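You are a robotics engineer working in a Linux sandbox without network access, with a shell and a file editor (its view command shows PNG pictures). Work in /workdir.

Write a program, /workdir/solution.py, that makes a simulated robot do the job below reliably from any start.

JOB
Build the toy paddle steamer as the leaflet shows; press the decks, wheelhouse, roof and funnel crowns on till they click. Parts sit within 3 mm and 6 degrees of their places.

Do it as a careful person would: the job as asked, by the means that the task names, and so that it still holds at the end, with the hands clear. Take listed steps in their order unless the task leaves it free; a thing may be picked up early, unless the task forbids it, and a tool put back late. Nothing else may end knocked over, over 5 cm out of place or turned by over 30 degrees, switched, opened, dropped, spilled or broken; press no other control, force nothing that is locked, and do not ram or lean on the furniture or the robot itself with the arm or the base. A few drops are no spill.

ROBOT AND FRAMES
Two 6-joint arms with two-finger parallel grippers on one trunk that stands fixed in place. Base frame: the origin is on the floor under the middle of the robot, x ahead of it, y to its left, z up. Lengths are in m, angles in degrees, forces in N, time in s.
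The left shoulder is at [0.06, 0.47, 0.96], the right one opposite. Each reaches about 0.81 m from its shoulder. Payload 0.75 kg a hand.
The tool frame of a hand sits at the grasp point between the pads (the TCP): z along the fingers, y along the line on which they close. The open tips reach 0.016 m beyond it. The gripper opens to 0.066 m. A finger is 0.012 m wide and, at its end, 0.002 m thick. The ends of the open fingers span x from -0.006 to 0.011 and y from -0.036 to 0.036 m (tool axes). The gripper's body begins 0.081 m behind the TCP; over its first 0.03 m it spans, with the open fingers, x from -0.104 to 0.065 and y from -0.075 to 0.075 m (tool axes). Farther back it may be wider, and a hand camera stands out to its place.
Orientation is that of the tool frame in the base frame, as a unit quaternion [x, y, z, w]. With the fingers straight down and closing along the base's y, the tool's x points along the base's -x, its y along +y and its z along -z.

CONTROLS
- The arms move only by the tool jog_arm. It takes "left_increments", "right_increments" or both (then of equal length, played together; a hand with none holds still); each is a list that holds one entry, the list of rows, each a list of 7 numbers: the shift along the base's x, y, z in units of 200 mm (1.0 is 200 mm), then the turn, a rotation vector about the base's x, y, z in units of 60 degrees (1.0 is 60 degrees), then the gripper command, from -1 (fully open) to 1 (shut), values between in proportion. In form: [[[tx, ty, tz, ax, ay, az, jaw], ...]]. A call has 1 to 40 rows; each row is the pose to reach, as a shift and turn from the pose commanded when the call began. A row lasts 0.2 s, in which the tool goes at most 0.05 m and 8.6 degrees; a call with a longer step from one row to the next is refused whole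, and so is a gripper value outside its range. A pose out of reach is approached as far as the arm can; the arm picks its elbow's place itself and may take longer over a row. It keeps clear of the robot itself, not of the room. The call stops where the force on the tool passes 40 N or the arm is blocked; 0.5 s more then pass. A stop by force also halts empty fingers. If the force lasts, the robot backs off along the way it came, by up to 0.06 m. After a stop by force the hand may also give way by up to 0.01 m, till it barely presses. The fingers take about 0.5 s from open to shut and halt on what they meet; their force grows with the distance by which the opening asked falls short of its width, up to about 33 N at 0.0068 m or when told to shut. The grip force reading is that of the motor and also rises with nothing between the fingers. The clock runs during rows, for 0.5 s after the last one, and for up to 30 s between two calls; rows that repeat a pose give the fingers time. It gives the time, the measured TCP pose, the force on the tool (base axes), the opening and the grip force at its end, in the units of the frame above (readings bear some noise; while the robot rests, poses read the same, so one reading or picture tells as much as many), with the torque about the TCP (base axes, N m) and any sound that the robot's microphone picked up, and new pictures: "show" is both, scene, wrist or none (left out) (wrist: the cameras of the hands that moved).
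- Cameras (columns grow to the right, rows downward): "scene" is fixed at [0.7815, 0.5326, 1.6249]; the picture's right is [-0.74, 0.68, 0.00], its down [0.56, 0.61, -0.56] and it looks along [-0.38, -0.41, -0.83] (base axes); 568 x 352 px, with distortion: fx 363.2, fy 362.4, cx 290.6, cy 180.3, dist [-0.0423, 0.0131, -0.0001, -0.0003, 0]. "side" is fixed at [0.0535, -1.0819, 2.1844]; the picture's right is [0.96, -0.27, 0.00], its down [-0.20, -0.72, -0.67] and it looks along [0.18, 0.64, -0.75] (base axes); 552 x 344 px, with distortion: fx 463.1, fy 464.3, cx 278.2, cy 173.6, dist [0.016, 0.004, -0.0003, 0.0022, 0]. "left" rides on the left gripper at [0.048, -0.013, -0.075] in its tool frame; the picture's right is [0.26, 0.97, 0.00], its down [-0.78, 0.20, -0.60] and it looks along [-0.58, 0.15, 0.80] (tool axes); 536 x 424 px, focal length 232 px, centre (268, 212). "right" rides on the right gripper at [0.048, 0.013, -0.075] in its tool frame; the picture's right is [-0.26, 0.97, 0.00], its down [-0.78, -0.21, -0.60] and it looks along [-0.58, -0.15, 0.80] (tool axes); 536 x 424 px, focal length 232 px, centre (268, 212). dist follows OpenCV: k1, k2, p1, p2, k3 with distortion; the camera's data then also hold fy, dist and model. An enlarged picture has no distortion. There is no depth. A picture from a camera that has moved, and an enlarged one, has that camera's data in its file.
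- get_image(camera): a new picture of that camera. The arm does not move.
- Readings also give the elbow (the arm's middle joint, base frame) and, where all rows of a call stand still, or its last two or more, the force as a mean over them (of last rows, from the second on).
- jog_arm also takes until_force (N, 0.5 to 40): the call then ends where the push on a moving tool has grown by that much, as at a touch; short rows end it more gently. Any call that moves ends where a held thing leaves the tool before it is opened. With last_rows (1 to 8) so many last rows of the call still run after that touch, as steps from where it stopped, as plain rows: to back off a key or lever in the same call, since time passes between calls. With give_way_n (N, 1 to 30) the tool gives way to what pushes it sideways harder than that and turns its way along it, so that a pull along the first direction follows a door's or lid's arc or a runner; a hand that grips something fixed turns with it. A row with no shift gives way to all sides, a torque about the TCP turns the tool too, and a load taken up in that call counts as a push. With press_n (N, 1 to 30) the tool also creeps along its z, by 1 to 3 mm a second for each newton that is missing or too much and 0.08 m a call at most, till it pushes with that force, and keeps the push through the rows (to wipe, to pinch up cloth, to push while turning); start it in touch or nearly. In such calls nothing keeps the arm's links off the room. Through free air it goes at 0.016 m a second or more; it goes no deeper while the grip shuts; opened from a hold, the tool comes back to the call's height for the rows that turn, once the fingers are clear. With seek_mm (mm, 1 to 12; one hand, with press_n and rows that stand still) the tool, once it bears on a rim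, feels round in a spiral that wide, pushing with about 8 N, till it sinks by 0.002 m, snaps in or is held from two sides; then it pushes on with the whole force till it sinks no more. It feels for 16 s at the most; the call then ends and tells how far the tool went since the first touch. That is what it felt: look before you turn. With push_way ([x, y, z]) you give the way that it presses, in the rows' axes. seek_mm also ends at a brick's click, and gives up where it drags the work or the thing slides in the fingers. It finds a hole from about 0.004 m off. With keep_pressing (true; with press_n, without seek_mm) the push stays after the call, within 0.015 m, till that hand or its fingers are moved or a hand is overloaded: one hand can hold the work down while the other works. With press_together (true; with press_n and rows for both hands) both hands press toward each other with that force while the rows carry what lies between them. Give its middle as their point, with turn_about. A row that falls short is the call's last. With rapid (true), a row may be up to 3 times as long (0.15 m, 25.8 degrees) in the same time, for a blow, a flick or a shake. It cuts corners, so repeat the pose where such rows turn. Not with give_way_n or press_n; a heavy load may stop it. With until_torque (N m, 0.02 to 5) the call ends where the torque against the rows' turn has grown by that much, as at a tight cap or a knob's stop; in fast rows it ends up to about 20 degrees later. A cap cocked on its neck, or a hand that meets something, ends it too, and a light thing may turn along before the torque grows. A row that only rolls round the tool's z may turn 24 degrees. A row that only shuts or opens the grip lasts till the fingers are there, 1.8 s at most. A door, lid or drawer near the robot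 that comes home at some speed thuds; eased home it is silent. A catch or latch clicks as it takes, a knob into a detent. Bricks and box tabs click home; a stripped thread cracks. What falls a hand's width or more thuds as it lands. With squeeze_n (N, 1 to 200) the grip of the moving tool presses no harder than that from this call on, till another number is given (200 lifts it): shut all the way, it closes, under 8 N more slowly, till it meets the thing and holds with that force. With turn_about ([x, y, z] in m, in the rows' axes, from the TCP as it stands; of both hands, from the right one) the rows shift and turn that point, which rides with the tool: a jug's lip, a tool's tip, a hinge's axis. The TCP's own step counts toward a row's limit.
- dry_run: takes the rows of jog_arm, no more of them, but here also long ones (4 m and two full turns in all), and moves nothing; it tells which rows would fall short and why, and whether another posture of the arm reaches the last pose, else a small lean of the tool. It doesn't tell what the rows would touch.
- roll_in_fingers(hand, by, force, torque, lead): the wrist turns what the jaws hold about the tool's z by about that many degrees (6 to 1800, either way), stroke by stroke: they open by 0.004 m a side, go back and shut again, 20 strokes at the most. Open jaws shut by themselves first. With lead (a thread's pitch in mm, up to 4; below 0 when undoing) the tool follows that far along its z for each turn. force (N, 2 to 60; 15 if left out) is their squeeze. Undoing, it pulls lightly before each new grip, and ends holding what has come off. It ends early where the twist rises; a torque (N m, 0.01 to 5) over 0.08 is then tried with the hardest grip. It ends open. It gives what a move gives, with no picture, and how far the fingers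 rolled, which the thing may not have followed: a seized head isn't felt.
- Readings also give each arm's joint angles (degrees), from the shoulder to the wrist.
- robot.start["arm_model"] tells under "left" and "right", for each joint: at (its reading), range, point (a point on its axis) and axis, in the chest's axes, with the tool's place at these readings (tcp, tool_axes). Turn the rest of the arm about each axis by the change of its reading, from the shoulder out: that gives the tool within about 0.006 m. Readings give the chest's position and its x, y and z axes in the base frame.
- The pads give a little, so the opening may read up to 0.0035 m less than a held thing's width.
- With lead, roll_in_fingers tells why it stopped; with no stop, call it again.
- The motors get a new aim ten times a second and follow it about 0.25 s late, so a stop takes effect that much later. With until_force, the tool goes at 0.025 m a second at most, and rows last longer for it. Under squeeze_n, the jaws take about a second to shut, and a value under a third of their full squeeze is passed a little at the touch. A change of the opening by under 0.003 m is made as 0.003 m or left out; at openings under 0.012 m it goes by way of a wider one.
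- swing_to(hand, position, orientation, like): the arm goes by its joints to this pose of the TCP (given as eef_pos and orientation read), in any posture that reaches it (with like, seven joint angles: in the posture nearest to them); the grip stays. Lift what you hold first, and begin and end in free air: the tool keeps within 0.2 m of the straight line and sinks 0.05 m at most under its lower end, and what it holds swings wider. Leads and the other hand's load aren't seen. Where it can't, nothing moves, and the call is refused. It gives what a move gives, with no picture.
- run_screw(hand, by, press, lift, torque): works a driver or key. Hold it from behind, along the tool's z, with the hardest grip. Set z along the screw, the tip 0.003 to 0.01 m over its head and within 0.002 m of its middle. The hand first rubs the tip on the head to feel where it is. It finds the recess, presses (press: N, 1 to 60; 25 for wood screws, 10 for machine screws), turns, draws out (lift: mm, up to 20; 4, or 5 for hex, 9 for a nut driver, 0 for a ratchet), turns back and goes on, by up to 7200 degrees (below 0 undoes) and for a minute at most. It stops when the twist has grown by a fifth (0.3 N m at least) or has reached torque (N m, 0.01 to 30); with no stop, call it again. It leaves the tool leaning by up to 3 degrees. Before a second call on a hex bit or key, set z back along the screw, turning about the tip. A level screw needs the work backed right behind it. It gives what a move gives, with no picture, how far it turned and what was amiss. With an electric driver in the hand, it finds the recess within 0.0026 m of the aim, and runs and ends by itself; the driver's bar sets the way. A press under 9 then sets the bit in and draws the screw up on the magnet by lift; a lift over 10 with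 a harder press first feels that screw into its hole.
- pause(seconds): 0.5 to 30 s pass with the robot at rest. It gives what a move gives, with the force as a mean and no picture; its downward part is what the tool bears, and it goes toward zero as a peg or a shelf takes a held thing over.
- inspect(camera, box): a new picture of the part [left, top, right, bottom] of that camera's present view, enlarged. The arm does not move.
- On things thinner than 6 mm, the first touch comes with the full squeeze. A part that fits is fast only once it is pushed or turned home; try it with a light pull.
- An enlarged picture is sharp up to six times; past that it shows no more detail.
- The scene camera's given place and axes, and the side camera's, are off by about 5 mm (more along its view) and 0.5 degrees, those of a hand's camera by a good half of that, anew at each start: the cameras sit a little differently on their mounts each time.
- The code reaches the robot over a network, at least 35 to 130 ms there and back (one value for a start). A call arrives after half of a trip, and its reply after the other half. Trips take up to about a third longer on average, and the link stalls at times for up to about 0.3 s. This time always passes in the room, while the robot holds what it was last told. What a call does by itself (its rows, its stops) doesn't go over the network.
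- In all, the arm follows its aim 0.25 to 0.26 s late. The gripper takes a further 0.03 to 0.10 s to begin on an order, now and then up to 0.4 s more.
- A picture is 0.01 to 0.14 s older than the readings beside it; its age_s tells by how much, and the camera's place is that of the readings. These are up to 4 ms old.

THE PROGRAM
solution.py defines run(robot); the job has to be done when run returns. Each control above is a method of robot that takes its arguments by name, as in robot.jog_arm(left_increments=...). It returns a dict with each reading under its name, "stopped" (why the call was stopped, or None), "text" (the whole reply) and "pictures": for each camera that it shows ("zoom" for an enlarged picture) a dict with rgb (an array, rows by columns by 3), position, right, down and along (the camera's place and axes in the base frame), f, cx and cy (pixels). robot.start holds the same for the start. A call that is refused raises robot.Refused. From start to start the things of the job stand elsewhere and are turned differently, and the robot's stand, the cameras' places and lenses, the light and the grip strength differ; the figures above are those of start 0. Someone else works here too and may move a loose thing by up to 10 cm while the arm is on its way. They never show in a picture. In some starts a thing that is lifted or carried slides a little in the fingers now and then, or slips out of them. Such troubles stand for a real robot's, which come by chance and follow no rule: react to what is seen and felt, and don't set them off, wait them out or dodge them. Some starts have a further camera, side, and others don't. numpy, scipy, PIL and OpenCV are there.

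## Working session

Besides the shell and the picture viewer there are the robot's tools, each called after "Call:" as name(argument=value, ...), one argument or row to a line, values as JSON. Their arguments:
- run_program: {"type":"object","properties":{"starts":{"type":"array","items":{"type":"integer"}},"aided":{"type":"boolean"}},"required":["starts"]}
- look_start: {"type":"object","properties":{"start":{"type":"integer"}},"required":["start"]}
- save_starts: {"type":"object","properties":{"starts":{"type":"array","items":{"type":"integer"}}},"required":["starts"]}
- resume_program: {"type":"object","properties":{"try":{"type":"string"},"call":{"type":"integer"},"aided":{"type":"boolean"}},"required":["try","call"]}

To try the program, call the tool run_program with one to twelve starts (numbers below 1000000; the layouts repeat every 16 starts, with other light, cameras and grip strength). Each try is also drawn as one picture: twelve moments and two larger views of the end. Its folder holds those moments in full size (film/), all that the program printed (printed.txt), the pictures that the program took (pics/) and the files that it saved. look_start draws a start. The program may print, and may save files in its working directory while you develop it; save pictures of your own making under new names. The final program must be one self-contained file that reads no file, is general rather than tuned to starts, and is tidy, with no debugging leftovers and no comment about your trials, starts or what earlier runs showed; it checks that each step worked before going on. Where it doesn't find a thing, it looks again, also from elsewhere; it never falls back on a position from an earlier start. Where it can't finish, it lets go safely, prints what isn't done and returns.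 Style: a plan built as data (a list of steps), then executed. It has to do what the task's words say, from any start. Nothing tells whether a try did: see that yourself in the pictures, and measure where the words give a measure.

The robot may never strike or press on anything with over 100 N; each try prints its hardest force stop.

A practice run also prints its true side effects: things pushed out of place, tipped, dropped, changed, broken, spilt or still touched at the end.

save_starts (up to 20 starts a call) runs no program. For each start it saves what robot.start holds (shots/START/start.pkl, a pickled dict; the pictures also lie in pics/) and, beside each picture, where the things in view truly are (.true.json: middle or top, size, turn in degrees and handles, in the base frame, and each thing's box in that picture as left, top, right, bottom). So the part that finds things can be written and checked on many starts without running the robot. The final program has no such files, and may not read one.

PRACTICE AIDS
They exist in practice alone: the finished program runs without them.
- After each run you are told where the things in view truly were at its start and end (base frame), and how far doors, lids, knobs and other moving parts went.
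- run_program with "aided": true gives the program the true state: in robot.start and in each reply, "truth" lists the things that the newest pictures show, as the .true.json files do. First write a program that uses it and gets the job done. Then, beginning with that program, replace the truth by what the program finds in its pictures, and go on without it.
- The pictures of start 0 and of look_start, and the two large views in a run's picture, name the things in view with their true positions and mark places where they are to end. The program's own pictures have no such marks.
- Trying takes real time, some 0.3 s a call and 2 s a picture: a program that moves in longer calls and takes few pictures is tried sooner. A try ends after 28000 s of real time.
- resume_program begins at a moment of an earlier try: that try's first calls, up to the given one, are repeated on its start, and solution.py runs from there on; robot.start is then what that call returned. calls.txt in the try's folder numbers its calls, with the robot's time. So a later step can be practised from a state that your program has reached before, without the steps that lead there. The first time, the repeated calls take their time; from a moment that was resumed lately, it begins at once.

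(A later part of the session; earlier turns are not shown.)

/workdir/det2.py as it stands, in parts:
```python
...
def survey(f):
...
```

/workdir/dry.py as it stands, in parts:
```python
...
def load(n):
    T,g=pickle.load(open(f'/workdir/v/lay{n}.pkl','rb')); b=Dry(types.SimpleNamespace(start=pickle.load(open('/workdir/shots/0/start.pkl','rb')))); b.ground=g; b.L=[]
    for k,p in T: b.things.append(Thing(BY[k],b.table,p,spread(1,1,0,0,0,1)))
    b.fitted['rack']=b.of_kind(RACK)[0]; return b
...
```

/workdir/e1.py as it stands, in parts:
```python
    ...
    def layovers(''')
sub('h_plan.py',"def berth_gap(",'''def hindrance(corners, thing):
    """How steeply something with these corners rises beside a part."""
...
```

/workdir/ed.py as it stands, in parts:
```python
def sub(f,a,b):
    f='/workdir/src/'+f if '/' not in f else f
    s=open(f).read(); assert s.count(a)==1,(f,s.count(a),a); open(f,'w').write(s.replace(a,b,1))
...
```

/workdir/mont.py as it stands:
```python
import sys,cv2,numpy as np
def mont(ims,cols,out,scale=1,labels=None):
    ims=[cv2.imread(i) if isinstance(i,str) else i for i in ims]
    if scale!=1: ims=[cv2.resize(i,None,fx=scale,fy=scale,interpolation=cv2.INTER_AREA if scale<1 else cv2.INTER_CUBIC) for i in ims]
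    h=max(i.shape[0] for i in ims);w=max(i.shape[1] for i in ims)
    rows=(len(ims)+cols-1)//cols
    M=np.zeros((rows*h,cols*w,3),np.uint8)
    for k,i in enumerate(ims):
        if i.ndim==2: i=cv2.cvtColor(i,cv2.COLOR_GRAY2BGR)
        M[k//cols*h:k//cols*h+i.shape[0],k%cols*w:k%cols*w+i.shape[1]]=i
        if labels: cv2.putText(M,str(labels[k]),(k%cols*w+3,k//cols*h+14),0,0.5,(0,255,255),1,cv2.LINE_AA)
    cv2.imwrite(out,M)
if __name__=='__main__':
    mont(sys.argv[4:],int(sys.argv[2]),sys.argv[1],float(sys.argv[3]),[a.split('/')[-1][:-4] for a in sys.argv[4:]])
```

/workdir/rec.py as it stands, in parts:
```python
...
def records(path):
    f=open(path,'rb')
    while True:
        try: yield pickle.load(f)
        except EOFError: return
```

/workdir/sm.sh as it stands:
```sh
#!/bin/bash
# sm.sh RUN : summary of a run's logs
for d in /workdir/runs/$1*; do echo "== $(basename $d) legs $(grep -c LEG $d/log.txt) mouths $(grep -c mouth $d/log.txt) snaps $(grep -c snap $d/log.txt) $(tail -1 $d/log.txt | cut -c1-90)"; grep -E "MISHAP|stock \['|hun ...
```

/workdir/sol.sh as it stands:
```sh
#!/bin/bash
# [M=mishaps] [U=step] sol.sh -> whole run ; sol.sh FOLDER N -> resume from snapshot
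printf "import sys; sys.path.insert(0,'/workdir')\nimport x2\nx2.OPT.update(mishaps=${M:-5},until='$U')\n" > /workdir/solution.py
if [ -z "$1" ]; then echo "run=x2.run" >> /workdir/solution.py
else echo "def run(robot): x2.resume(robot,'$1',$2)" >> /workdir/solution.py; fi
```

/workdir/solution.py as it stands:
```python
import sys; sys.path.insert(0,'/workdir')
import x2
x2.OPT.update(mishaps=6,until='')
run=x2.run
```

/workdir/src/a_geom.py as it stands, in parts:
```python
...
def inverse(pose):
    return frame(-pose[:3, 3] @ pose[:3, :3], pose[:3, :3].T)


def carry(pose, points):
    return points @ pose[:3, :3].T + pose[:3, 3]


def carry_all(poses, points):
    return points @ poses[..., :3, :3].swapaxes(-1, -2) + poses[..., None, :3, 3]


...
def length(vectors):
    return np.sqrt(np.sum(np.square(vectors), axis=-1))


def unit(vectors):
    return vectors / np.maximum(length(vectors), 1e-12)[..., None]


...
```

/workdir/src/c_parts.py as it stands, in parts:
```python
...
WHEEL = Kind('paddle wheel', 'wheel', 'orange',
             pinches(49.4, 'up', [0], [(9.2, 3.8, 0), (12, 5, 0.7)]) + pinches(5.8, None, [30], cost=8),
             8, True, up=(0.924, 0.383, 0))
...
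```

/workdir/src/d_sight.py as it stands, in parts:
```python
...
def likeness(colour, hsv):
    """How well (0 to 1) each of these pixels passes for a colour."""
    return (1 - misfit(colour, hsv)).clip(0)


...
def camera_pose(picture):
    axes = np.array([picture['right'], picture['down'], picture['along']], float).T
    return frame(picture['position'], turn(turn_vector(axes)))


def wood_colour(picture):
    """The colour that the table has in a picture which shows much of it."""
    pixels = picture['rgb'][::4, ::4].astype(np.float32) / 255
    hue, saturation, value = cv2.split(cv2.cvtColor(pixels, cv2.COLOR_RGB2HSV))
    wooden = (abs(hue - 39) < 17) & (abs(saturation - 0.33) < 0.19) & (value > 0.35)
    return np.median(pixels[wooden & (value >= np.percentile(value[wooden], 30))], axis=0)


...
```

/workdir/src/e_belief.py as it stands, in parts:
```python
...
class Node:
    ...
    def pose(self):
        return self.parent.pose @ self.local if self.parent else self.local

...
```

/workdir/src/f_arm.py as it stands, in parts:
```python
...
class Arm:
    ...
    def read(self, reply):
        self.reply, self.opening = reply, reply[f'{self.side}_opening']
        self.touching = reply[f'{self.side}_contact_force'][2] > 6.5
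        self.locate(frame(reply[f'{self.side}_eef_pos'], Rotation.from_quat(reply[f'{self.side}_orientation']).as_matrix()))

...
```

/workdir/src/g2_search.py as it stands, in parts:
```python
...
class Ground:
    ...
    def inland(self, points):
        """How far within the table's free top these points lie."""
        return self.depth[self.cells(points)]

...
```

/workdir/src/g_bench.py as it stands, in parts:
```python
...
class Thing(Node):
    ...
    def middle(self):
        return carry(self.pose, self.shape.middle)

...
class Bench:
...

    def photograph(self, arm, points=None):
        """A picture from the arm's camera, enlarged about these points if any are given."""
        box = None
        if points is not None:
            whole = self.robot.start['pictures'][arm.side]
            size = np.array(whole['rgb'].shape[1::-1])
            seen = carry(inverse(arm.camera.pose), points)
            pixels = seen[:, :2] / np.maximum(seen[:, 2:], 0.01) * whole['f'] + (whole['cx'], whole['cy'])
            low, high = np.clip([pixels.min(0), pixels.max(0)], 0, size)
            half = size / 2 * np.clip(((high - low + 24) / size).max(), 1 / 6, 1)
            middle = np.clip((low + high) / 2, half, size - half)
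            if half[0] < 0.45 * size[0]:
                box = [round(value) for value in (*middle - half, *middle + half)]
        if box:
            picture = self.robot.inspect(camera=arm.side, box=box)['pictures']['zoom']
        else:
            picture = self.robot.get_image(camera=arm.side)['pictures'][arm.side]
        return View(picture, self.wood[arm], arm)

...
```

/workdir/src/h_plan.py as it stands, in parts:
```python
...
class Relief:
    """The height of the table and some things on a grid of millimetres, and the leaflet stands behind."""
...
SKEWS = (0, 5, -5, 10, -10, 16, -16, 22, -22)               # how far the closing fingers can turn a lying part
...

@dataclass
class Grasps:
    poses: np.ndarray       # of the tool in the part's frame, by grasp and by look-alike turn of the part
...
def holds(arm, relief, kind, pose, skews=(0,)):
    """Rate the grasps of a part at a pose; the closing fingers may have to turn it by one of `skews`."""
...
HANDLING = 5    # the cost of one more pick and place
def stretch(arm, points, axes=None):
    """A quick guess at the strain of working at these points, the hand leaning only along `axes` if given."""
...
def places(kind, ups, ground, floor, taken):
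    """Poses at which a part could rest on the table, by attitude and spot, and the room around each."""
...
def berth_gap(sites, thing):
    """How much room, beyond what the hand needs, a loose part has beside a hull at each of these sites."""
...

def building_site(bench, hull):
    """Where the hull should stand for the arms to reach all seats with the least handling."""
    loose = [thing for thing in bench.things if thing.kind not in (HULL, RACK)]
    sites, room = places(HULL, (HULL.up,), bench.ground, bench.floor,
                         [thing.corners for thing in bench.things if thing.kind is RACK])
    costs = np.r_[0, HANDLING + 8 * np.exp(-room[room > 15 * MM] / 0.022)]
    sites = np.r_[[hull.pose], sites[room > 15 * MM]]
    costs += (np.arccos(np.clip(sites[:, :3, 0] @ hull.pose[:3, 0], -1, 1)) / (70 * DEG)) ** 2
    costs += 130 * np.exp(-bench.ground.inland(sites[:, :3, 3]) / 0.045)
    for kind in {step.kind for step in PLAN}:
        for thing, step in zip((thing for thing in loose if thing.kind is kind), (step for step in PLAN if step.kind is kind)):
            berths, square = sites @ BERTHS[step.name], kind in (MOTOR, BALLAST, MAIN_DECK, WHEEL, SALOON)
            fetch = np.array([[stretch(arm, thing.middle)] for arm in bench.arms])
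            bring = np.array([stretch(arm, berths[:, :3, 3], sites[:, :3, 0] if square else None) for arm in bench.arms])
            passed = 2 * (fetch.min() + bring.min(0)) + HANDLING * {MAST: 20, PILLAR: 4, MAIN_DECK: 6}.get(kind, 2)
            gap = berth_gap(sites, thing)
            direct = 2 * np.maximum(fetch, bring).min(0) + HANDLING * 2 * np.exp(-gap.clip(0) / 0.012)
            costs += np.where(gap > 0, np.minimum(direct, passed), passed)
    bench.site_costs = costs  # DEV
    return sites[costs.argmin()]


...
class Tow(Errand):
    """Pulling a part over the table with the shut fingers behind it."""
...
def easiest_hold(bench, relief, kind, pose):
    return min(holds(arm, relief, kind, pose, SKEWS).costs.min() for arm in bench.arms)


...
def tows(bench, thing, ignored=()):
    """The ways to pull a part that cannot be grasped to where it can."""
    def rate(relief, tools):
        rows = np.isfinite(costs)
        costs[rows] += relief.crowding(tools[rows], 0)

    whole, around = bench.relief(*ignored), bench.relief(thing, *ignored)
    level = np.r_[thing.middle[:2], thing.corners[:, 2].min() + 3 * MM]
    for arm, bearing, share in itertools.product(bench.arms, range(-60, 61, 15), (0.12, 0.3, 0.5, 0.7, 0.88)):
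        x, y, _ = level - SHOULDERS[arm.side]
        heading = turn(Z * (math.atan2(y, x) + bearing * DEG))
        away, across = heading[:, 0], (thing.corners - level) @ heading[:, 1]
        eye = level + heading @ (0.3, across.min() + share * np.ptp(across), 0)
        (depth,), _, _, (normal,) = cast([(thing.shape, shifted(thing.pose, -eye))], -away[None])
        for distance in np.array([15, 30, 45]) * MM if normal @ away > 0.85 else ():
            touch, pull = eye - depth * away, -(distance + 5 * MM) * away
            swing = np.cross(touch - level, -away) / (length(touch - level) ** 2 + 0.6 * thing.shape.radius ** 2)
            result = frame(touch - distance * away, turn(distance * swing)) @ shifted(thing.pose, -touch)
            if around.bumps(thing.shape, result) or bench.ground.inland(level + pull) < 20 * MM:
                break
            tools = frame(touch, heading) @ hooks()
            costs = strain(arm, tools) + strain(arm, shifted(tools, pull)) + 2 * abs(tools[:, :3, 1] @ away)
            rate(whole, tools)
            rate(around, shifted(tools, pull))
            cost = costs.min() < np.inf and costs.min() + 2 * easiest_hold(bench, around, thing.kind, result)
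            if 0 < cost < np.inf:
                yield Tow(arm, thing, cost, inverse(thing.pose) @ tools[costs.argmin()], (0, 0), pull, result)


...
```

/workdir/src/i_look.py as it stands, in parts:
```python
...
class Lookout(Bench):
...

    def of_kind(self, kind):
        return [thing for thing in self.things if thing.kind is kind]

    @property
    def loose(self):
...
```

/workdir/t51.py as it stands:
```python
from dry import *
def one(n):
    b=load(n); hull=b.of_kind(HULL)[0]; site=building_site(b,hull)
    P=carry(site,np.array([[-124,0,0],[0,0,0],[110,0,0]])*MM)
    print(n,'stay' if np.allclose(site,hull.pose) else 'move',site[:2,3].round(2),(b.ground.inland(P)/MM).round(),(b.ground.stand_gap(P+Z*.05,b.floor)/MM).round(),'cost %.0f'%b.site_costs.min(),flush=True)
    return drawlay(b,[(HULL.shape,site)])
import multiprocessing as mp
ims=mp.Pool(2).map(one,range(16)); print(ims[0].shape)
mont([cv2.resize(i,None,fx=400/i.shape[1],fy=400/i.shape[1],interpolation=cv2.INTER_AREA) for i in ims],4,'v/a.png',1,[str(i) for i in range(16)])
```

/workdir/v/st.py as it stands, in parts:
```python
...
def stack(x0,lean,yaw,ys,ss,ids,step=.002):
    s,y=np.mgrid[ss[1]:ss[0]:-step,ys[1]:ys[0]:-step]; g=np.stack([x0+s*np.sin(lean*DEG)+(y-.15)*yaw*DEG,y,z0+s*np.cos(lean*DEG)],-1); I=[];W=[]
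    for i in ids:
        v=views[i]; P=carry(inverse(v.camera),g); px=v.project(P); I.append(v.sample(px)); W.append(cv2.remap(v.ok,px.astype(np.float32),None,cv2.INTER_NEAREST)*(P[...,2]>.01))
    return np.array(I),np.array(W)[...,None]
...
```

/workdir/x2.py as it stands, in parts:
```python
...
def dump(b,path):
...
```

```bash
cd /workdir && cat ed.py && python - <<'E'
from ed import *
s=open('src/h_plan.py').read()
a=s.index('def building_site'); z=s.index('@dataclass\nclass Errand')
new='''def haulage(sites, thing, fetch, bring):
    """The cost of taking a part to a hull at each of these sites.

    `fetch` and `bring` are the costs of holding it where it lies and where it belongs, by arm, grasp and site.
    """
    gap, layovers = berth_gap(sites, thing), {MAST: 20, PILLAR: 4, MAIN_DECK: 6}.get(thing.kind, 2)
    passed = 2 * (min(np.min(fetch), 40) + np.min(bring, (0, 1))) + HANDLING * layovers
    direct = 2 * np.maximum(fetch, bring).min((0, 1)) + HANDLING * 2 * np.exp(-gap.clip(0) / 0.012)
    return np.where(gap > 0, np.minimum(direct, passed), passed)


def promising_sites(bench, hull, parts):
    """Some different poses of the hull that seem within reach, and the cost of having it stand there."""
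    sites, room = places(HULL, (HULL.up,), bench.ground, bench.floor, [rack.corners for rack in bench.of_kind(RACK)])
    costs = np.r_[0, HANDLING + 8 * np.exp(-room[room > 15 * MM] / 0.022)]
    sites = np.r_[[hull.pose], sites[room > 15 * MM]]
    costs += (np.arccos(np.clip(sites[:, :3, 0] @ hull.pose[:3, 0], -1, 1)) / (70 * DEG)) ** 2
    costs += 130 * np.exp(-bench.ground.inland(sites[:, :3, 3]) / 0.045)
    guesses = costs.copy()
    for step, thing in parts.items():
        berths = (sites @ BERTHS[step.name])[None, :, :3, 3]
        axes = sites[:, :3, 0] if step.kind in (MOTOR, BALLAST, MAIN_DECK, WHEEL, SALOON) else None
        guesses += haulage(sites, thing, [[[stretch(arm, thing.middle)]] for arm in bench.arms],
                           [stretch(arm, berths, axes) for arm in bench.arms])
    ends, chosen = carry_all(sites, np.array([X, -X]) * 0.1), []
    for _ in range(20):
        chosen.append(guesses.argmin())
        guesses[length(ends - ends[chosen[-1]]).max(1) < 30 * MM] = np.inf
    return sites[chosen], costs[chosen]


def building_site(bench, hull):
    """Where the hull should stand, away from the table's edge, for the arms to reach all seats with least handling."""
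    def grasp_costs(kind, pose, placed, skews=(0,)):
        relief = Relief(placed + racks, bench.ground, bench.floor)
        return np.array([holds(arm, relief, kind, pose, skews).costs for arm in bench.arms])

    racks = [(rack.shape, rack.pose) for rack in bench.of_kind(RACK)]
    supply = {kind: iter(bench.of_kind(kind)) for kind in KIT}
    parts = {step: thing for step in PLAN if (thing := next(supply[step.kind], None))}
    (sites, costs), boat = promising_sites(bench, hull, parts), [(HULL.shape, at())]
    for step, thing in parts.items():
        berth = BERTHS[step.name]
        bring = [grasp_costs(step.kind, site @ berth, [(shape, site @ pose) for shape, pose in boat]) for site in sites]
        costs += haulage(sites, thing, grasp_costs(step.kind, thing.pose, [], SKEWS)[..., None], np.stack(bring, -1))
        boat.append((step.kind.shape, berth))
    bench.site_costs = costs  # DEV
    return sites[costs.argmin()]


'''
open('src/h_plan.py','w').write(s[:a]+new+s[z:])
sub('i_look.py','''    def of_kind(self, kind):
        return [thing for thing in self.things if thing.kind is kind]

''','')
sub('g_bench.py','''    def photograph(self''','''    def of_kind(self, kind):
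        return [thing for thing in self.things if thing.kind is kind]

    def photograph(self''')
sub('h_plan.py','''            cost = costs.min() < np.inf and costs.min() + 2 * easiest_hold(bench, around, thing.kind, result)
            if 0 < cost < np.inf:
                yield Tow(arm, thing, cost, inverse(thing.pose) @ tools[costs.argmin()], (0, 0), pull, result)
''','''            if costs.min() < np.inf and (hold := easiest_hold(bench, around, thing.kind, result)) < present - 2:
                reach = inverse(thing.pose) @ tools[costs.argmin()]
                yield Tow(arm, thing, costs.min() + 2 * hold, reach, (0, 0), pull, result)
''')
sub('h_plan.py','''    level = np.r_[thing.middle[:2]''','''    present = easiest_hold(bench, around, thing.kind, thing.pose)
    level = np.r_[thing.middle[:2]''')
sub('./t51.py',"'cost %.0f'%b.site_costs.min()","'%.0fs'%(time.time()-b.t0),b.site_costs.argmin(),b.site_costs.clip(max=999).astype(int)[:12]")
E
python t51.py | sort -n
```

```text
def sub(f,a,b):
    f='/workdir/src/'+f if '/' not in f else f
    s=open(f).read(); assert s.count(a)==1,(f,s.count(a),a); open(f,'w').write(s.replace(a,b,1))
def between(f,a,z,b):
    f='/workdir/src/'+f if '/' not in f else f
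    s=open(f).read(); i=s.index(a); j=s.index(z,i+1) if z else len(s); open(f,'w').write(s[:i]+b+s[j:])
(189, 342, 3)
0 move [0.46 0.05] [118. 146. 172.] [229. 203. 179.] 35s 0 [120 122 124 133 126 125 131 129 141 131 141 135]
1 move [ 0.43 -0.08] [172. 177. 172.] [173. 173. 173.] 32s 12 [999 168 172 171 185 172 172 178 170 176 176 175]
2 move [ 0.42 -0.06] [128. 128.  38.] [135. 218. 293.] 39s 1 [119 111 117 123 123 119 129 121 124 152 132 123]
3 move [ 0.45 -0.11] [ 94. 168.  94.] [110. 185. 250.] 33s 2 [182 190 181 194 190 183 182 190 185 187 192 193]
4 move [ 0.48 -0.14] [ 76. 153.  47.] [ 85. 195. 288.] 31s 6 [278 283 283 282 282 293 264 289 287 272 273 274]
5 move [ 0.42 -0.14] [ 93. 144.  46.] [104. 202. 287.] 36s 1 [132 125 142 139 144 150 148 151 145 154 151 171]
6 move [ 0.4  -0.06] [100. 137.  40.] [112. 210. 295.] 33s 4 [121 124 129 137 119 151 126 125 131 125 127 142]
7 move [0.38 0.02] [136. 128.  52.] [144. 217. 282.] 35s 2 [101 100 100 110 109 112 106 109 108 112 110 109]
8 move [ 0.42 -0.05] [108. 136.  44.] [116. 209. 291.] 32s 1 [105 104 112 114 113 113 118 116 116 130 118 128]
9 move [0.42 0.06] [ 48. 156.  72.] [283. 186.  99.] 37s 2 [106 106 103 109 108 109 109 107 116 109 109 110]
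10 move [ 0.48 -0.18] [ 60. 144.  44.] [107. 204. 289.] 31s 3 [206 211 204 197 217 201 202 222 200 200 204 201]
11 move [0.4  0.02] [120.  80.  44.] [228. 262. 292.] 33s 0 [137 143 154 166 161 162 151 162 149 150 165 168]
12 move [ 0.42 -0.03] [167. 112.  44.] [169. 233. 290.] 31s 1 [136 133 133 142 141 140 140 134 148 143 144 143]
13 move [0.43 0.05] [ 38. 160.  68.] [283. 179.  87.] 31s 11 [122 122 113 122 115 115 999 130 127 118 138 109]
14 move [ 0.42 -0.03] [128. 116.  44.] [162. 230. 290.] 31s 0 [124 124 146 164 151 132 146 151 129 134 154 161]
15 move [ 0.37 -0.03] [128.  88.  56.] [218. 251. 280.] 31s 0 [116 125 117 118 117 121 121 122 122 126 124 123]
```

```bash
cd /workdir && (python dry.py 0 1 2 3 4 5 6 7 > v/d1.txt 2>&1 & python dry.py 8 9 10 11 12 13 14 15 > v/d2.txt 2>&1; wait); cat v/d1.txt v/d2.txt; cat t39.py
```

```text
0 41s 23 legs  padd>:r8/7 pill>:l9/5 hull>:l15/10 hull:l7/10 moto:r15/15 ball:l15/0 uppe:r12/25 whee:r15/35 roof>:r16/5
1 51s 25 legs  roof>:r6/5 padd>:r9/2 life>:l10/5 ball>:r10/20 hull:r5/5 moto:r13/15 ball:r15/0 flag>:l12/15 main:l20/30 padd:r18/22 salo:l14/30 pill:l18/35 mast:l23/45
2 42s 24 legs  padd>:r8/2 ball>:r16/5 hull:r7/15 moto>:l21/5 moto:r15/15 ball:r15/0 flag>:l9/10 main:l15/20
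3 43s 26 legs  funn>:r7/5 funn>:r7/5 padd>:r7/8 crow>:r13/20 hull:r6/5 ball:r15/0 main>:l70/25 main>:l45/10 main:l22/30 salo:l16/35 flag:l29/40
TOW 17.923192888639885 [-0.04  0.02 -0.  ] [-0.06  0.04  0.01] 34.00000000000002
4 58s 29 legs  roof>:r7/5 padd>:r8/8 hull:r7/10 moto>:l21/5 ball:r18/15 mast>:l26/31 main>:l47/55 main>:r27/35 padd:r14/13 salo>:l20/5 pill:l14/35 mast:l30/60 flag>:l69/18 flag>:r39/50
5 41s 23 legs  padd>:r7/3 ball>:r21/20 hull:r5/5 ball:r15/0 flag>:l11/15 main:l25/35
6 46s 25 legs  padd>:r7/8 pill>:l11/5 ball>:r8/5 hull:r6/10 moto>:l22/5 moto:r14/15 ball:r15/0 flag>:l8/5 main:l14/20 pill:r13/30
7 40s 23 legs  roof>:r6/5 funn>:l7/5 padd>:l10/7 hull:l6/5 ball:l16/0 funn:l13/30
8 52s 23 legs  padd>:r7/8 ball>:r8/5 hull:r6/5 ball:r15/0 main:l13/20 flag>:l16/25
9 42s 22 legs  funn>:r7/5 moto>:l8/5 hull:l8/15 ball:l15/0 whee:r15/30 roof:r15/30 flag:l46/55
10 43s 25 legs  moto>:r7/5 padd>:r8/3 hull:r7/10 ball:r16/10 main>:l47/35 main:r13/20 salo>:l29/35 pill:r14/35 pill:l17/40 mast:l13/30 flag>:l14/10
11 41s 25 legs  padd>:r7/3 pill>:l9/5 roof>:r9/5 hull>:r15/5 hull:r6/5 moto>:l28/15 moto:l14/15 ball:l15/0
12 36s 24 legs  padd>:r7/7 ball>:l8/5 hull>:l17/20 hull:r6/5 moto>:r32/40 ball:l17/0 pill:l13/30
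13 40s 23 legs  funn>:r8/5 moto>:r8/5 ball>:l10/0 hull:l11/25 moto:r13/5 ball:l17/0 whee:r13/30 roof:r14/30
14 46s 25 legs  roof>:r7/5 padd>:r8/7 salo>:r9/10 hull:r6/5 moto>:r26/35 ball:r15/0 flag>:l9/10 main:l16/15 pill:l13/30
15 44s 24 legs  whee>:r7/5 padd>:r7/7 ball>:r9/10 moto>:r9/15 hull:r8/10 ball:r15/0 funn:r12/20
"""Can each kind be brought to its seat from each rest?"""
from dry import *
import multiprocessing as mp
def one(kind):
    out=[]
    for up in kind.rests[1:]:
      res=[]
      for yaw in (10,100):
        b=load(7); hull=b.of_kind(HULL)[0]; hull.put(b.table,at(390,-40,0,110),SEATED); b.fitted['hull']=hull; b.site=hull.pose; b.things=[hull,b.fitted['rack']]
        for st in PLAN:
            if st.kind is kind: break
            t=Thing(st.kind,b.fitted[st.onto],st.seat,SEATED); b.things.append(t); b.fitted[st.name]=t
        R=turn(Z*yaw*DEG)@Rotation.align_vectors([Z],[up])[0].as_matrix()
        b.things.append(Thing(kind,b.table,frame((.48,-.2,-(kind.shape.corners@R[2]).min()),R),SEATED))
        try: b.perform(st); res.append('%d legs %.0f'%(len(b.L),b.L[0].cost))
        except Defeat: res.append('FAIL')
      out.append(f'{np.round(up,1)} {res}')
    print(kind.name,'; '.join(out),flush=True)
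if __name__=='__main__': mp.Pool(2).map(eval('lambda i:0') and one_i,range(15)) if 0 else [one(k) for k in (WHEEL,SALOON)]
```

```bash
cd /workdir && sed -i 's/pinches(5.8, None, \[30\], cost=8)/pinches(5.8, None, [32.5], cost=8)/' src/c_parts.py && python t39.py 0
```

```text
paddle wheel [0.2 0.4 0.9] ['2 legs 35', '2 legs 35']
saloon [-0.  1.  0.] ['2 legs 32', '2 legs 33']; [ 1. -0.  0.] ['1 legs 19', '1 legs 17']
```

```bash
cd /workdir && ./sol.sh
df -h /workdir | tail -1
```

```text
/dev/vda        252G   16G   66G  20% /
```

Call:
run_program(
  starts=[64,18,19,22,55],
)

```text
start 64: the program ran to its end; ended at 1196 s after 592 calls; force stops 0; side effects: none; picture: runs/045_start64/film.png
truly, at the start (base frame, m): boat hull middle [0.538, 0.08, 0.757], turned -77.0 degrees; ballast bar middle [0.361, 0.073, 0.74], turned -16.0 degrees; clockwork motor middle [0.51, -0.158, 0.743], turned -48.0 degrees; paddle wheel middle [0.44, -0.033, 0.756], turned -90.0 degrees; deck pillar middle [0.345, 0.429, 0.753], turned 120.0 degrees; deck pillar middle [0.462, 0.254, 0.753], turned 57.0 degrees; deck pillar middle [0.443, 0.111, 0.753], turned -154.0 degrees; deck pillar middle [0.598, 0.236, 0.753], turned 9.0 degrees; boat funnel middle [0.627, -0.248, 0.755], turned 98.0 degrees; boat funnel middle [0.681, -0.279, 0.755], turned 62.0 degrees; boat saloon middle [0.414, 0.438, 0.746], turned 103.0 degrees; boat mast middle [0.362, 0.385, 0.784], turned -76.0 degrees; boat flag middle [0.265, 0.329, 0.742], turned 170.0 degrees; life ring middle [0.393, 0.259, 0.762], turned -76.0 degrees; main deck middle [0.498, 0.397, 0.741], turned -77.0 degrees; funnel crown middle [0.574, -0.352, 0.739], turned -2.0 degrees
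truly, at the end (base frame, m): boat hull middle [0.449, 0.145, 0.757], turned 170.0 degrees; ballast bar middle [0.361, 0.073, 0.74], turned -16.0 degrees; clockwork motor middle [0.51, -0.158, 0.743], turned -48.0 degrees; paddle wheel middle [0.44, -0.033, 0.756], turned -90.0 degrees; deck pillar middle [0.345, 0.429, 0.753], turned 120.0 degrees; deck pillar middle [0.462, 0.254, 0.753], turned 57.0 degrees; deck pillar middle [0.352, 0.244, 0.764], turned 79.0 degrees; deck pillar middle [0.598, 0.236, 0.753], turned 9.0 degrees; boat funnel middle [0.627, -0.248, 0.755], turned 98.0 degrees; boat funnel middle [0.681, -0.279, 0.755], turned 62.0 degrees; boat saloon middle [0.414, 0.438, 0.746], turned 103.0 degrees; boat mast middle [0.362, 0.385, 0.784], turned -76.0 degrees; boat flag middle [0.265, 0.329, 0.742], turned 170.0 degrees; life ring middle [0.393, 0.259, 0.762], turned -76.0 degrees; main deck middle [0.498, 0.397, 0.741], turned -77.0 degrees; funnel crown middle [0.574, -0.352, 0.739], turned -2.0 degrees
Stopped: dev limit. Not done: motor, ballast, main deck, paddle wheel, saloon, aft port pillar, aft starboard pillar, forward port pillar, forward starboard pillar, upper deck, aft funnel, forward funnel, wheelhouse, aft crown, forward crown, roof, mast, life ring, flag

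start 18: the program ran to its end; ended at 935 s after 833 calls; force stops 0; side effects: none; picture: runs/045_start18/film.png
truly, at the start (base frame, m): boat hull middle [0.529, -0.032, 0.764], turned -96.0 degrees; ballast bar middle [0.375, 0.019, 0.747], turned -12.0 degrees; clockwork motor middle [0.37, 0.13, 0.75], turned -159.0 degrees; paddle wheel middle [0.406, -0.094, 0.764], turned -95.0 degrees; deck pillar middle [0.283, 0.054, 0.76], turned 145.0 degrees; deck pillar middle [0.507, 0.136, 0.76], turned 114.0 degrees; deck pillar middle [0.246, 0.324, 0.76], turned -16.0 degrees; deck pillar middle [0.386, 0.042, 0.76], turned -80.0 degrees; boat funnel middle [0.372, -0.268, 0.762], turned 180.0 degrees; boat funnel middle [0.397, -0.157, 0.762], turned -133.0 degrees; boat saloon middle [0.436, 0.202, 0.753], turned -88.0 degrees; boat mast middle [0.343, 0.326, 0.791], turned -83.0 degrees; boat flag middle [0.511, 0.296, 0.76], turned 91.0 degrees; life ring middle [0.358, 0.197, 0.769], turned -83.0 degrees; main deck middle [0.521, 0.253, 0.749], turned -78.0 degrees; funnel crown middle [0.594, -0.445, 0.747], turned 138.0 degrees
truly, at the end (base frame, m): boat hull middle [0.4, -0.053, 0.764], turned 149.0 degrees; ballast bar middle [0.373, -0.037, 0.751], turned 149.0 degrees; clockwork motor middle [0.448, -0.082, 0.754], turned -31.0 degrees; paddle wheel middle [0.507, -0.116, 0.768], turned 149.0 degrees; deck pillar middle [0.449, -0.105, 0.789], turned 71.0 degrees; deck pillar middle [0.348, -0.045, 0.789], turned 103.0 degrees; deck pillar middle [0.367, -0.012, 0.789], turned 84.0 degrees; deck pillar middle [0.469, -0.072, 0.789], turned -154.0 degrees; boat funnel middle [0.411, -0.06, 0.832], turned -92.0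 degrees; boat funnel middle [0.44, -0.077, 0.832], turned -77.0 degrees; boat saloon middle [0.409, -0.058, 0.789], turned -31.0 degrees; boat mast middle [0.321, -0.007, 0.809], turned -8.0 degrees; boat flag middle [0.332, -0.013, 0.847], turned 149.0 degrees; life ring middle [0.298, 0.007, 0.78], turned -11.0 degrees; main deck middle [0.404, -0.056, 0.777], turned 149.0 degrees; funnel crown middle [0.411, -0.06, 0.853], turned -163.0 degrees

start 19: the program ran to its end; ended at 1071 s after 966 calls; force stops 0; side effects: none; picture: runs/045_start19/film.png
truly, at the start (base frame, m): boat hull middle [0.499, -0.125, 0.771], turned -102.0 degrees; ballast bar middle [0.37, -0.213, 0.754], turned -28.0 degrees; clockwork motor middle [0.352, -0.321, 0.757], turned -143.0 degrees; paddle wheel middle [0.415, -0.093, 0.771], turned -101.0 degrees; deck pillar middle [0.375, 0.063, 0.767], turned -162.0 degrees; deck pillar middle [0.539, 0.031, 0.767], turned -23.0 degrees; deck pillar middle [0.42, 0.053, 0.767], turned 65.0 degrees; deck pillar middle [0.303, -0.05, 0.767], turned 124.0 degrees; boat funnel middle [0.361, -0.032, 0.769], turned 154.0 degrees; boat funnel middle [0.408, -0.16, 0.769], turned 12.0 degrees; boat saloon middle [0.521, 0.153, 0.76], turned 81.0 degrees; boat mast middle [0.472, 0.256, 0.798], turned -108.0 degrees; boat flag middle [0.584, 0.034, 0.756], turned -158.0 degrees; life ring middle [0.432, 0.133, 0.776], turned -108.0 degrees; main deck middle [0.603, 0.149, 0.756], turned -94.0 degrees; funnel crown middle [0.43, -0.383, 0.754], turned 64.0 degrees
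truly, at the end (base frame, m): boat hull middle [0.42, -0.091, 0.771], turned 119.0 degrees; ballast bar middle [0.405, -0.064, 0.758], turned -61.0 degrees; clockwork motor middle [0.448, -0.14, 0.761], turned -61.0 degrees; paddle wheel middle [0.481, -0.2, 0.775], turned -61.0 degrees; deck pillar middle [0.471, -0.142, 0.797], turned -135.0 degrees; deck pillar middle [0.413, -0.039, 0.797], turned -43.0 degrees; deck pillar middle [0.379, -0.058, 0.797], turned 60.0 degrees; deck pillar middle [0.438, -0.161, 0.797], turned 161.0 degrees; boat funnel middle [0.444, -0.132, 0.839], turned 136.0 degrees; boat funnel middle [0.427, -0.102, 0.839], turned 77.0 degrees; boat saloon middle [0.425, -0.1, 0.796], turned 119.0 degrees; boat mast middle [0.375, -0.011, 0.816], turned 127.0 degrees; boat flag middle [0.381, -0.022, 0.854], turned 118.0 degrees; life ring middle [0.362, 0.012, 0.787], turned -113.0 degrees; main deck middle [0.423, -0.096, 0.784], turned 119.0 degrees; funnel crown middle [0.427, -0.102, 0.86], turned 107.0 degrees

start 22: the program ran to its end; ended at 975 s after 875 calls; force stops 0; side effects: none; picture: runs/045_start22/film.png
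truly, at the start (base frame, m): boat hull middle [0.505, -0.033, 0.763], turned -93.0 degrees; ballast bar middle [0.343, 0.03, 0.746], turned -1.0 degrees; clockwork motor middle [0.411, 0.085, 0.749], turned 177.0 degrees; paddle wheel middle [0.371, -0.048, 0.763], turned -93.0 degrees; deck pillar middle [0.309, 0.094, 0.759], turned -60.0 degrees; deck pillar middle [0.586, 0.125, 0.759], turned 124.0 degrees; deck pillar middle [0.442, 0.121, 0.759], turned -71.0 degrees; deck pillar middle [0.349, 0.008, 0.759], turned 13.0 degrees; boat funnel middle [0.337, -0.351, 0.761], turned -38.0 degrees; boat funnel middle [0.281, -0.218, 0.761], turned -68.0 degrees; boat saloon middle [0.48, 0.217, 0.752], turned -84.0 degrees; boat mast middle [0.395, 0.282, 0.79], turned -103.0 degrees; boat flag middle [0.553, 0.276, 0.765], turned -7.0 degrees; life ring middle [0.366, 0.155, 0.768], turned -103.0 degrees; main deck middle [0.573, 0.289, 0.748], turned -97.0 degrees; funnel crown middle [0.432, 0.027, 0.746], turned -63.0 degrees
truly, at the end (base frame, m): boat hull middle [0.399, -0.081, 0.763], turned 160.0 degrees; ballast bar middle [0.369, -0.071, 0.75], turned -20.0 degrees; clockwork motor middle [0.452, -0.1, 0.753], turned 160.0 degrees; paddle wheel middle [0.516, -0.123, 0.767], turned 160.0 degrees; deck pillar middle [0.359, -0.047, 0.788], turned 105.0 degrees; deck pillar middle [0.346, -0.083, 0.788], turned -12.0 degrees; boat funnel middle [0.411, -0.086, 0.831], turned 178.0 degrees; boat funnel middle [0.443, -0.097, 0.831], turned 162.0 degrees; boat saloon middle [0.408, -0.084, 0.788], turned 161.0 degrees; boat mast middle [0.312, -0.051, 0.808], turned -35.0 degrees; boat flag middle [0.325, -0.055, 0.846], turned 159.0 degrees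; life ring middle [0.288, -0.042, 0.779], turned 3.0 degrees; main deck middle [0.404, -0.083, 0.776], turned 160.0 degrees; funnel crown middle [0.411, -0.086, 0.852], turned -112.0 degrees; funnel crown middle [0.443, -0.097, 0.852], turned 62.0 degrees; upper deck middle [0.408, -0.085, 0.812], turned 161.0 degrees

start 55: the program ran to its end; ended at 816 s after 759 calls; force stops 0; side effects: none; picture: runs/045_start55/film.png
truly, at the start (base frame, m): boat hull middle [0.467, 0.041, 0.764], turned -91.0 degrees; ballast bar middle [0.54, 0.149, 0.747], turned 88.0 degrees; clockwork motor middle [0.31, 0.111, 0.75], turned -151.0 degrees; paddle wheel middle [0.37, -0.023, 0.764], turned -74.0 degrees; deck pillar middle [0.421, 0.4, 0.76], turned -17.0 degrees; deck pillar middle [0.395, 0.156, 0.76], turned -79.0 degrees; deck pillar middle [0.255, 0.369, 0.76], turned 18.0 degrees; deck pillar middle [0.554, 0.07, 0.76], turned 136.0 degrees; boat funnel middle [0.363, 0.045, 0.762], turned 171.0 degrees; boat funnel middle [0.555, 0.006, 0.762], turned 166.0 degrees; boat saloon middle [0.442, 0.327, 0.753], turned -88.0 degrees; boat mast middle [0.372, 0.383, 0.791], turned -90.0 degrees; boat flag middle [0.294, 0.368, 0.749], turned 72.0 degrees; life ring middle [0.373, 0.253, 0.769], turned -90.0 degrees; main deck middle [0.514, 0.385, 0.749], turned 98.0 degrees; funnel crown middle [0.553, -0.428, 0.747], turned -112.0 degrees
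truly, at the end (base frame, m): boat hull middle [0.369, 0.017, 0.764], turned -140.0 degrees; ballast bar middle [0.344, -0.003, 0.751], turned 39.0 degrees; clockwork motor middle [0.412, 0.053, 0.755], turned 39.0 degrees; paddle wheel middle [0.465, 0.097, 0.768], turned 40.0 degrees; deck pillar middle [0.41, 0.076, 0.79], turned 1.0 degrees; deck pillar middle [0.434, 0.047, 0.79], turned -107.0 degrees; deck pillar middle [0.343, -0.028, 0.79], turned 61.0 degrees; deck pillar middle [0.319, 0.001, 0.79], turned 158.0 degrees; boat funnel middle [0.405, 0.047, 0.832], turned 180.0 degrees; boat saloon middle [0.377, 0.024, 0.789], turned 40.0 degrees; boat mast middle [0.298, -0.041, 0.809], turned 96.0 degrees; boat flag middle [0.308, -0.033, 0.847], turned -140.0 degrees; life ring middle [0.278, -0.058, 0.78], turned 75.0 degrees; main deck middle [0.373, 0.021, 0.777], turned -140.0 degrees; funnel crown middle [0.405, 0.047, 0.853], turned -142.0 degrees; funnel crown middle [0.379, 0.026, 0.853], turned 110.0 degrees
```

```bash
cd /workdir && ./sm.sh 045 30; grep -E "LEG|PLACED" runs/045_start64/log.txt | cut -c1-150
```

```text
== 045_start18 legs 25 mouths 24 snaps 6 [832 931s] PLACED flag flag [0.3 0.4 1.3] [-0.2  0.4 -0.3]
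[117 138s] MISHAP the hull is not where it was
[133 147s] hunt []
== 045_start19 legs 30 mouths 27 snaps 6 [965 1067s] PLACED flag flag [0.3 0.5 0.1] [-0.5  0.  -1.7]
[531 586s] MISHAP stopped in row 4 (right hand): the held thing left the tool; the commanded pose is now the measured one
[552 599s] hunt []
[692 770s] MISHAP stopped in row 8 (right hand): the held thing left the tool; the commanded pose is now the measured one
[713 782s] hunt []
[758 840s] MISHAP the crown lies another way round
[778 853s] hunt []
== 045_start22 legs 25 mouths 25 snaps 6 [874 970s] PLACED flag flag [0.2 0.3 1. ] [ 0.3  0.5 -1.1]
[262 313s] MISHAP stopped in row 4 (left hand): the held thing left the tool; the commanded pose is now the measured one
[283 327s] hunt []
== 045_start55 legs 22 mouths 22 snaps 6 [758 810s] PLACED flag flag [-0.4 -0.1  0.8] [-0.3  0.6 -0.1]
== 045_start64 legs 3 mouths 2 snaps 0 [591 1164s] MISHAP no motor is to be seen
[67 50s] stock ['upper deck', 'roof', 'funnel', 'wheelhouse', 'motor', 'crown'] 0.7310799418714986
[88 94s] hunt ['upper deck', 'roof', 'funnel', 'wheelhouse', 'motor', 'crown']
[112 143s] hunt ['upper deck', 'roof', 'funnel', 'wheelhouse', 'motor', 'crown']
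[121 183s] hunt ['upper deck', 'roof', 'funnel', 'wheelhouse', 'motor', 'crown']
[145 230s] hunt ['upper deck', 'roof', 'funnel', 'wheelhouse', 'motor', 'crown']
[200 324s] MISHAP no motor is to be seen
[220 341s] hunt ['roof', 'funnel', 'wheelhouse', 'motor', 'crown']
[244 388s] GONE upper deck [np.float64(0.21419130093952637), np.float64(0.0873737896432245), np.float64(0.08703909129208666), np.f
[244 388s] hunt ['roof', 'funnel', 'wheelhouse', 'crown']
[253 427s] hunt ['roof', 'funnel', 'wheelhouse', 'crown']
[277 469s] hunt ['roof', 'funnel', 'wheelhouse', 'crown']
[280 507s] MISHAP the motor is not where it was
[300 523s] GONE upper deck [np.float64(0.4270344419503163), np.float64(0.44216963285271277), np.float64(0.482235182266921)]
[300 523s] hunt ['upper deck', 'roof', 'funnel', 'wheelhouse', 'motor', 'crown']
[324 569s] hunt ['upper deck', 'roof', 'funnel', 'wheelhouse', 'motor', 'crown']
[333 608s] hunt ['upper deck', 'roof', 'funnel', 'wheelhouse', 'motor', 'crown']
[357 655s] hunt ['upper deck', 'roof', 'funnel', 'wheelhouse', 'motor', 'crown']
[357 655s] MISHAP no motor is to be seen
[378 699s] hunt ['upper deck', 'roof', 'funnel', 'wheelhouse', 'motor', 'crown']
[402 746s] hunt ['roof', 'funnel', 'wheelhouse', 'motor', 'crown']
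[411 784s] hunt ['roof', 'funnel', 'wheelhouse', 'motor', 'crown']
[435 830s] hunt ['roof', 'funnel', 'wheelhouse', 'motor', 'crown']
[435 830s] MISHAP no motor is to be seen
[456 876s] hunt ['roof', 'funnel', 'wheelhouse', 'motor', 'crown']
[480 912s] hunt ['roof', 'funnel', 'wheelhouse', 'motor']
[489 951s] GONE crown [np.float64(0.06586597320642833), np.float64(0.08924785543867951)]
[489 951s] hunt ['roof', 'funnel', 'wheelhouse', 'motor', 'crown']
[513 997s] hunt ['roof', 'funnel', 'wheelhouse', 'motor', 'crown']
[513 997s] MISHAP no motor is to be seen
[534 1042s] hunt ['roof', 'funnel', 'wheelhouse', 'motor', 'crown']
[145 230s] LEG pillar -> rack left cost 7.8 tilt 5/5 skew 0 pinch [ 0.  0. 23.] spare [16. 16.] [0.44 0.11] [0.35 0.24] real 577 cpu 349 rss 1524
[174 294s] PLACED rack pillar [-0.4 -0.1  0.5] [ 0.4 -0.1 -0.1]
[174 294s] LEG hull -> hull left cost 6.8 tilt 10/10 skew 0 pinch [ 10. -31.  19.] spare [16. 16.] [0.51 0.06] [0.44 0.18] real 630 cpu 351 rss 1524
[200 324s] PLACED hull hull [ 0.5 -0.1 -0. ] [-0.   0.  -0.2]
[277 469s] LEG motor -> table left cost 83.2 tilt 40/35 skew 0 pinch [ 0.  0. 10.] spare [16. 16.] [0.41 0.42] [0.55 0.01] real 903 cpu 508 rss 1524
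```

View /workdir/runs/045_start64/film.png

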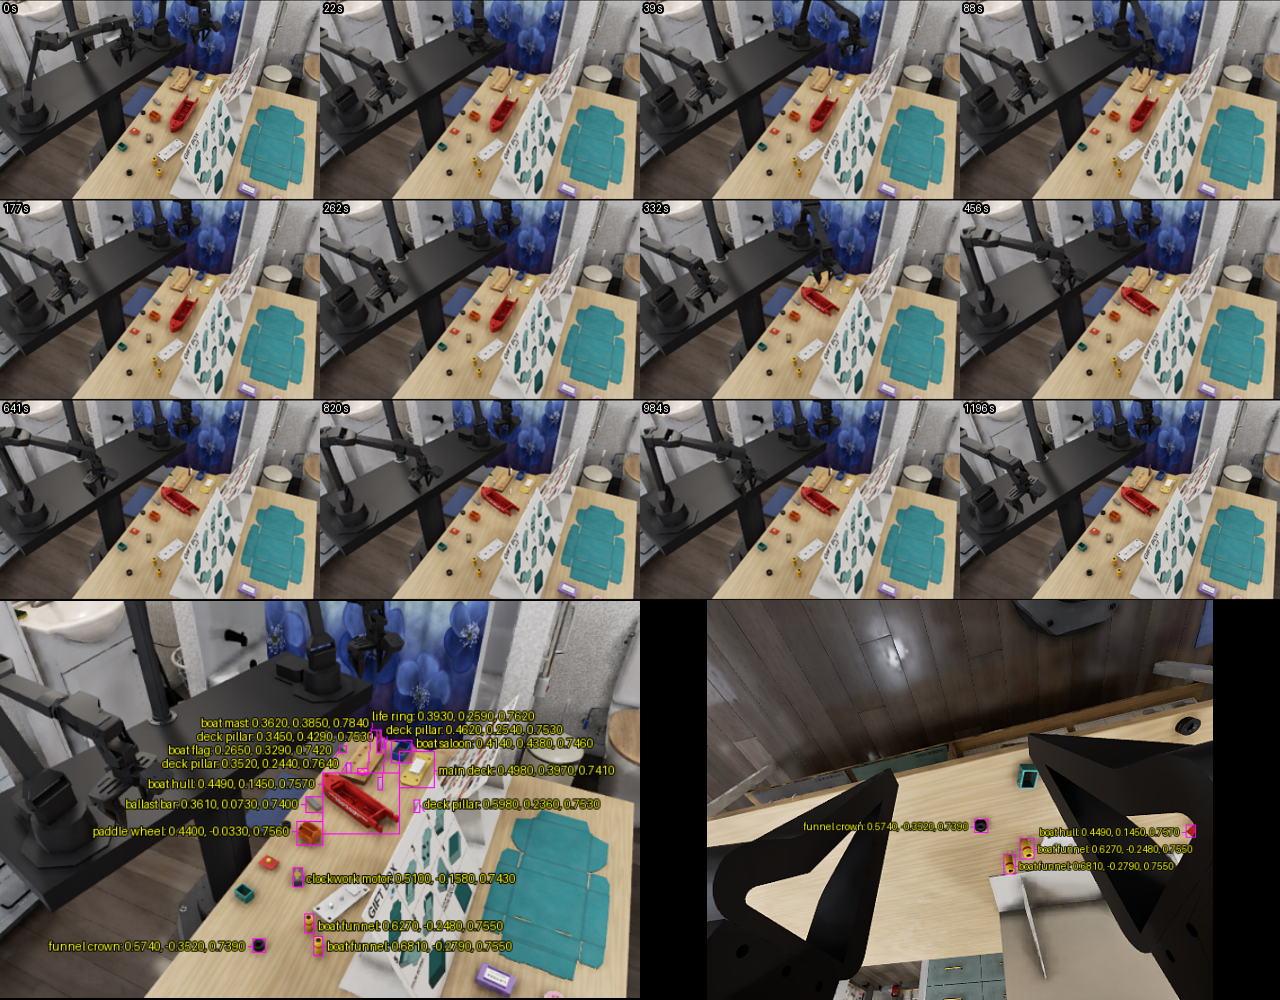

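```bash
cd /workdir && cat > t54.py <<'E'
from det2 import *
b=survey(sys.argv[1]); print({a.side:w for a,w in b.wood.items()},[k.name for k in b.missing])
ims=[]
for k in (0,1,2,4,5,13):
    v=b.views[k]; im=(v.rgb[...,::-1].clip(0,1)*255).astype(np.uint8); m=likeness('table',v.hsv)*(v.hsv[...,2]>.35)
    ims.append(cv2.resize(np.r_[im,np.dstack([m*255]*3).astype(np.uint8)],(268,424),interpolation=cv2.INTER_AREA))
mont(ims,6,'v/a.png')
E
python t54.py 045_start64
```

```text
{'right': array([0.51 , 0.484, 0.398], dtype=float32), 'left': array([0.725, 0.635, 0.494], dtype=float32)} ['upper deck', 'roof', 'funnel', 'wheelhouse', 'motor', 'crown']
```

View /workdir/v/a.png

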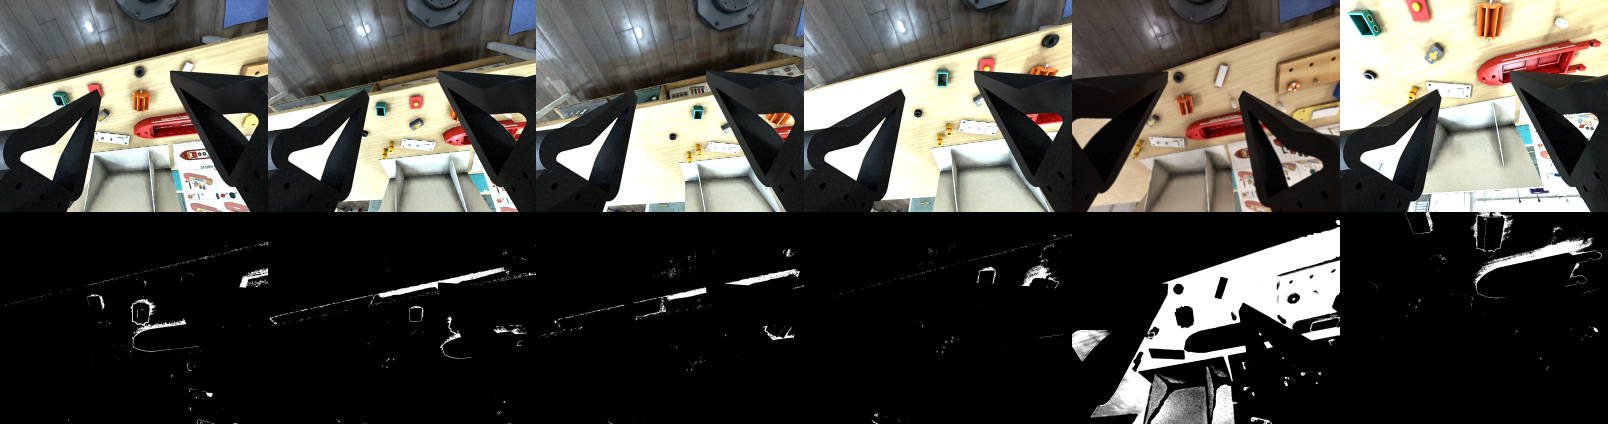

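```bash
cd /workdir && cat > t55.py <<'E'
from reg import *
def new(picture):
    """The colour that the table has in a picture: the commonest one about the middle of its top."""
    spots = carry(inverse(camera_pose(picture)), np.mgrid[0.34:0.58:0.005, -0.4:0.3:0.005, 0.74:1].reshape(3, -1).T)
    pixels = spots[None, :, :2] / spots[:, 2:] * picture['f'] + (picture['cx'], picture['cy'])
    colours = cv2.remap(cv2.blur(picture['rgb'], (3, 3)), pixels.astype(np.float32), None, cv2.INTER_NEAREST)[0] / np.float32(255)
    colours = colours[colours.max(1) > 0.3]
    tints = unit(colours)
    colours = colours[length(tints - np.median(tints, 0)) < 0.05]; share=len(colours)/len(tints)
    return np.median(colours[length(colours) >= np.percentile(length(colours), 30)], 0),share,len(colours)
if not os.path.exists('v/first.pkl'):
    P={}
    for d in sorted(glob.glob('runs/0[34]*')):
        if not os.path.exists(d+'/rec.pkl') or 'stock' not in open(d+'/log.txt').read(): continue
        for i,(name,kw,out) in enumerate(records(d+'/rec.pkl')):
            if name=='get_image': P.setdefault((d[5:],kw['camera']),out['pictures'][kw['camera']])
            if i>26: break
    for d in sorted(glob.glob('runs/01[67]*')):
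        for l in pickle.load(open(d+'/log.pkl','rb'))[1][::4]: P.setdefault((d[5:],l['hand']),{k:v for k,v in l.items() if k!='read'})
    pickle.dump(P,open('v/first.pkl','wb'))
P=pickle.load(open('v/first.pkl','rb')); R=[]
for k,p in P.items():
    a=wood_colour(p); b,sh,n=new(p); h=cv2.cvtColor(b[None,None],cv2.COLOR_RGB2HSV)[0,0]; R.append([*b/a,*h,sh,n])
    if abs(b/a-1).max()>.07: print(k,np.round(R[-1],2))
print(len(R)); print(np.percentile(R,[0,5,50,95,100],axis=0).round(3))
E
python t55.py
```

```text
Traceback (most recent call last):
  File "/workdir/t55.py", line 14, in <module>
    if not os.path.exists(d+'/rec.pkl') or 'stock' not in open(d+'/log.txt').read(): continue
                                                          ~~~~^^^^^^^^^^^^^^
FileNotFoundError: [Errno 2] No such file or directory: 'runs/039_start38/log.txt'
```

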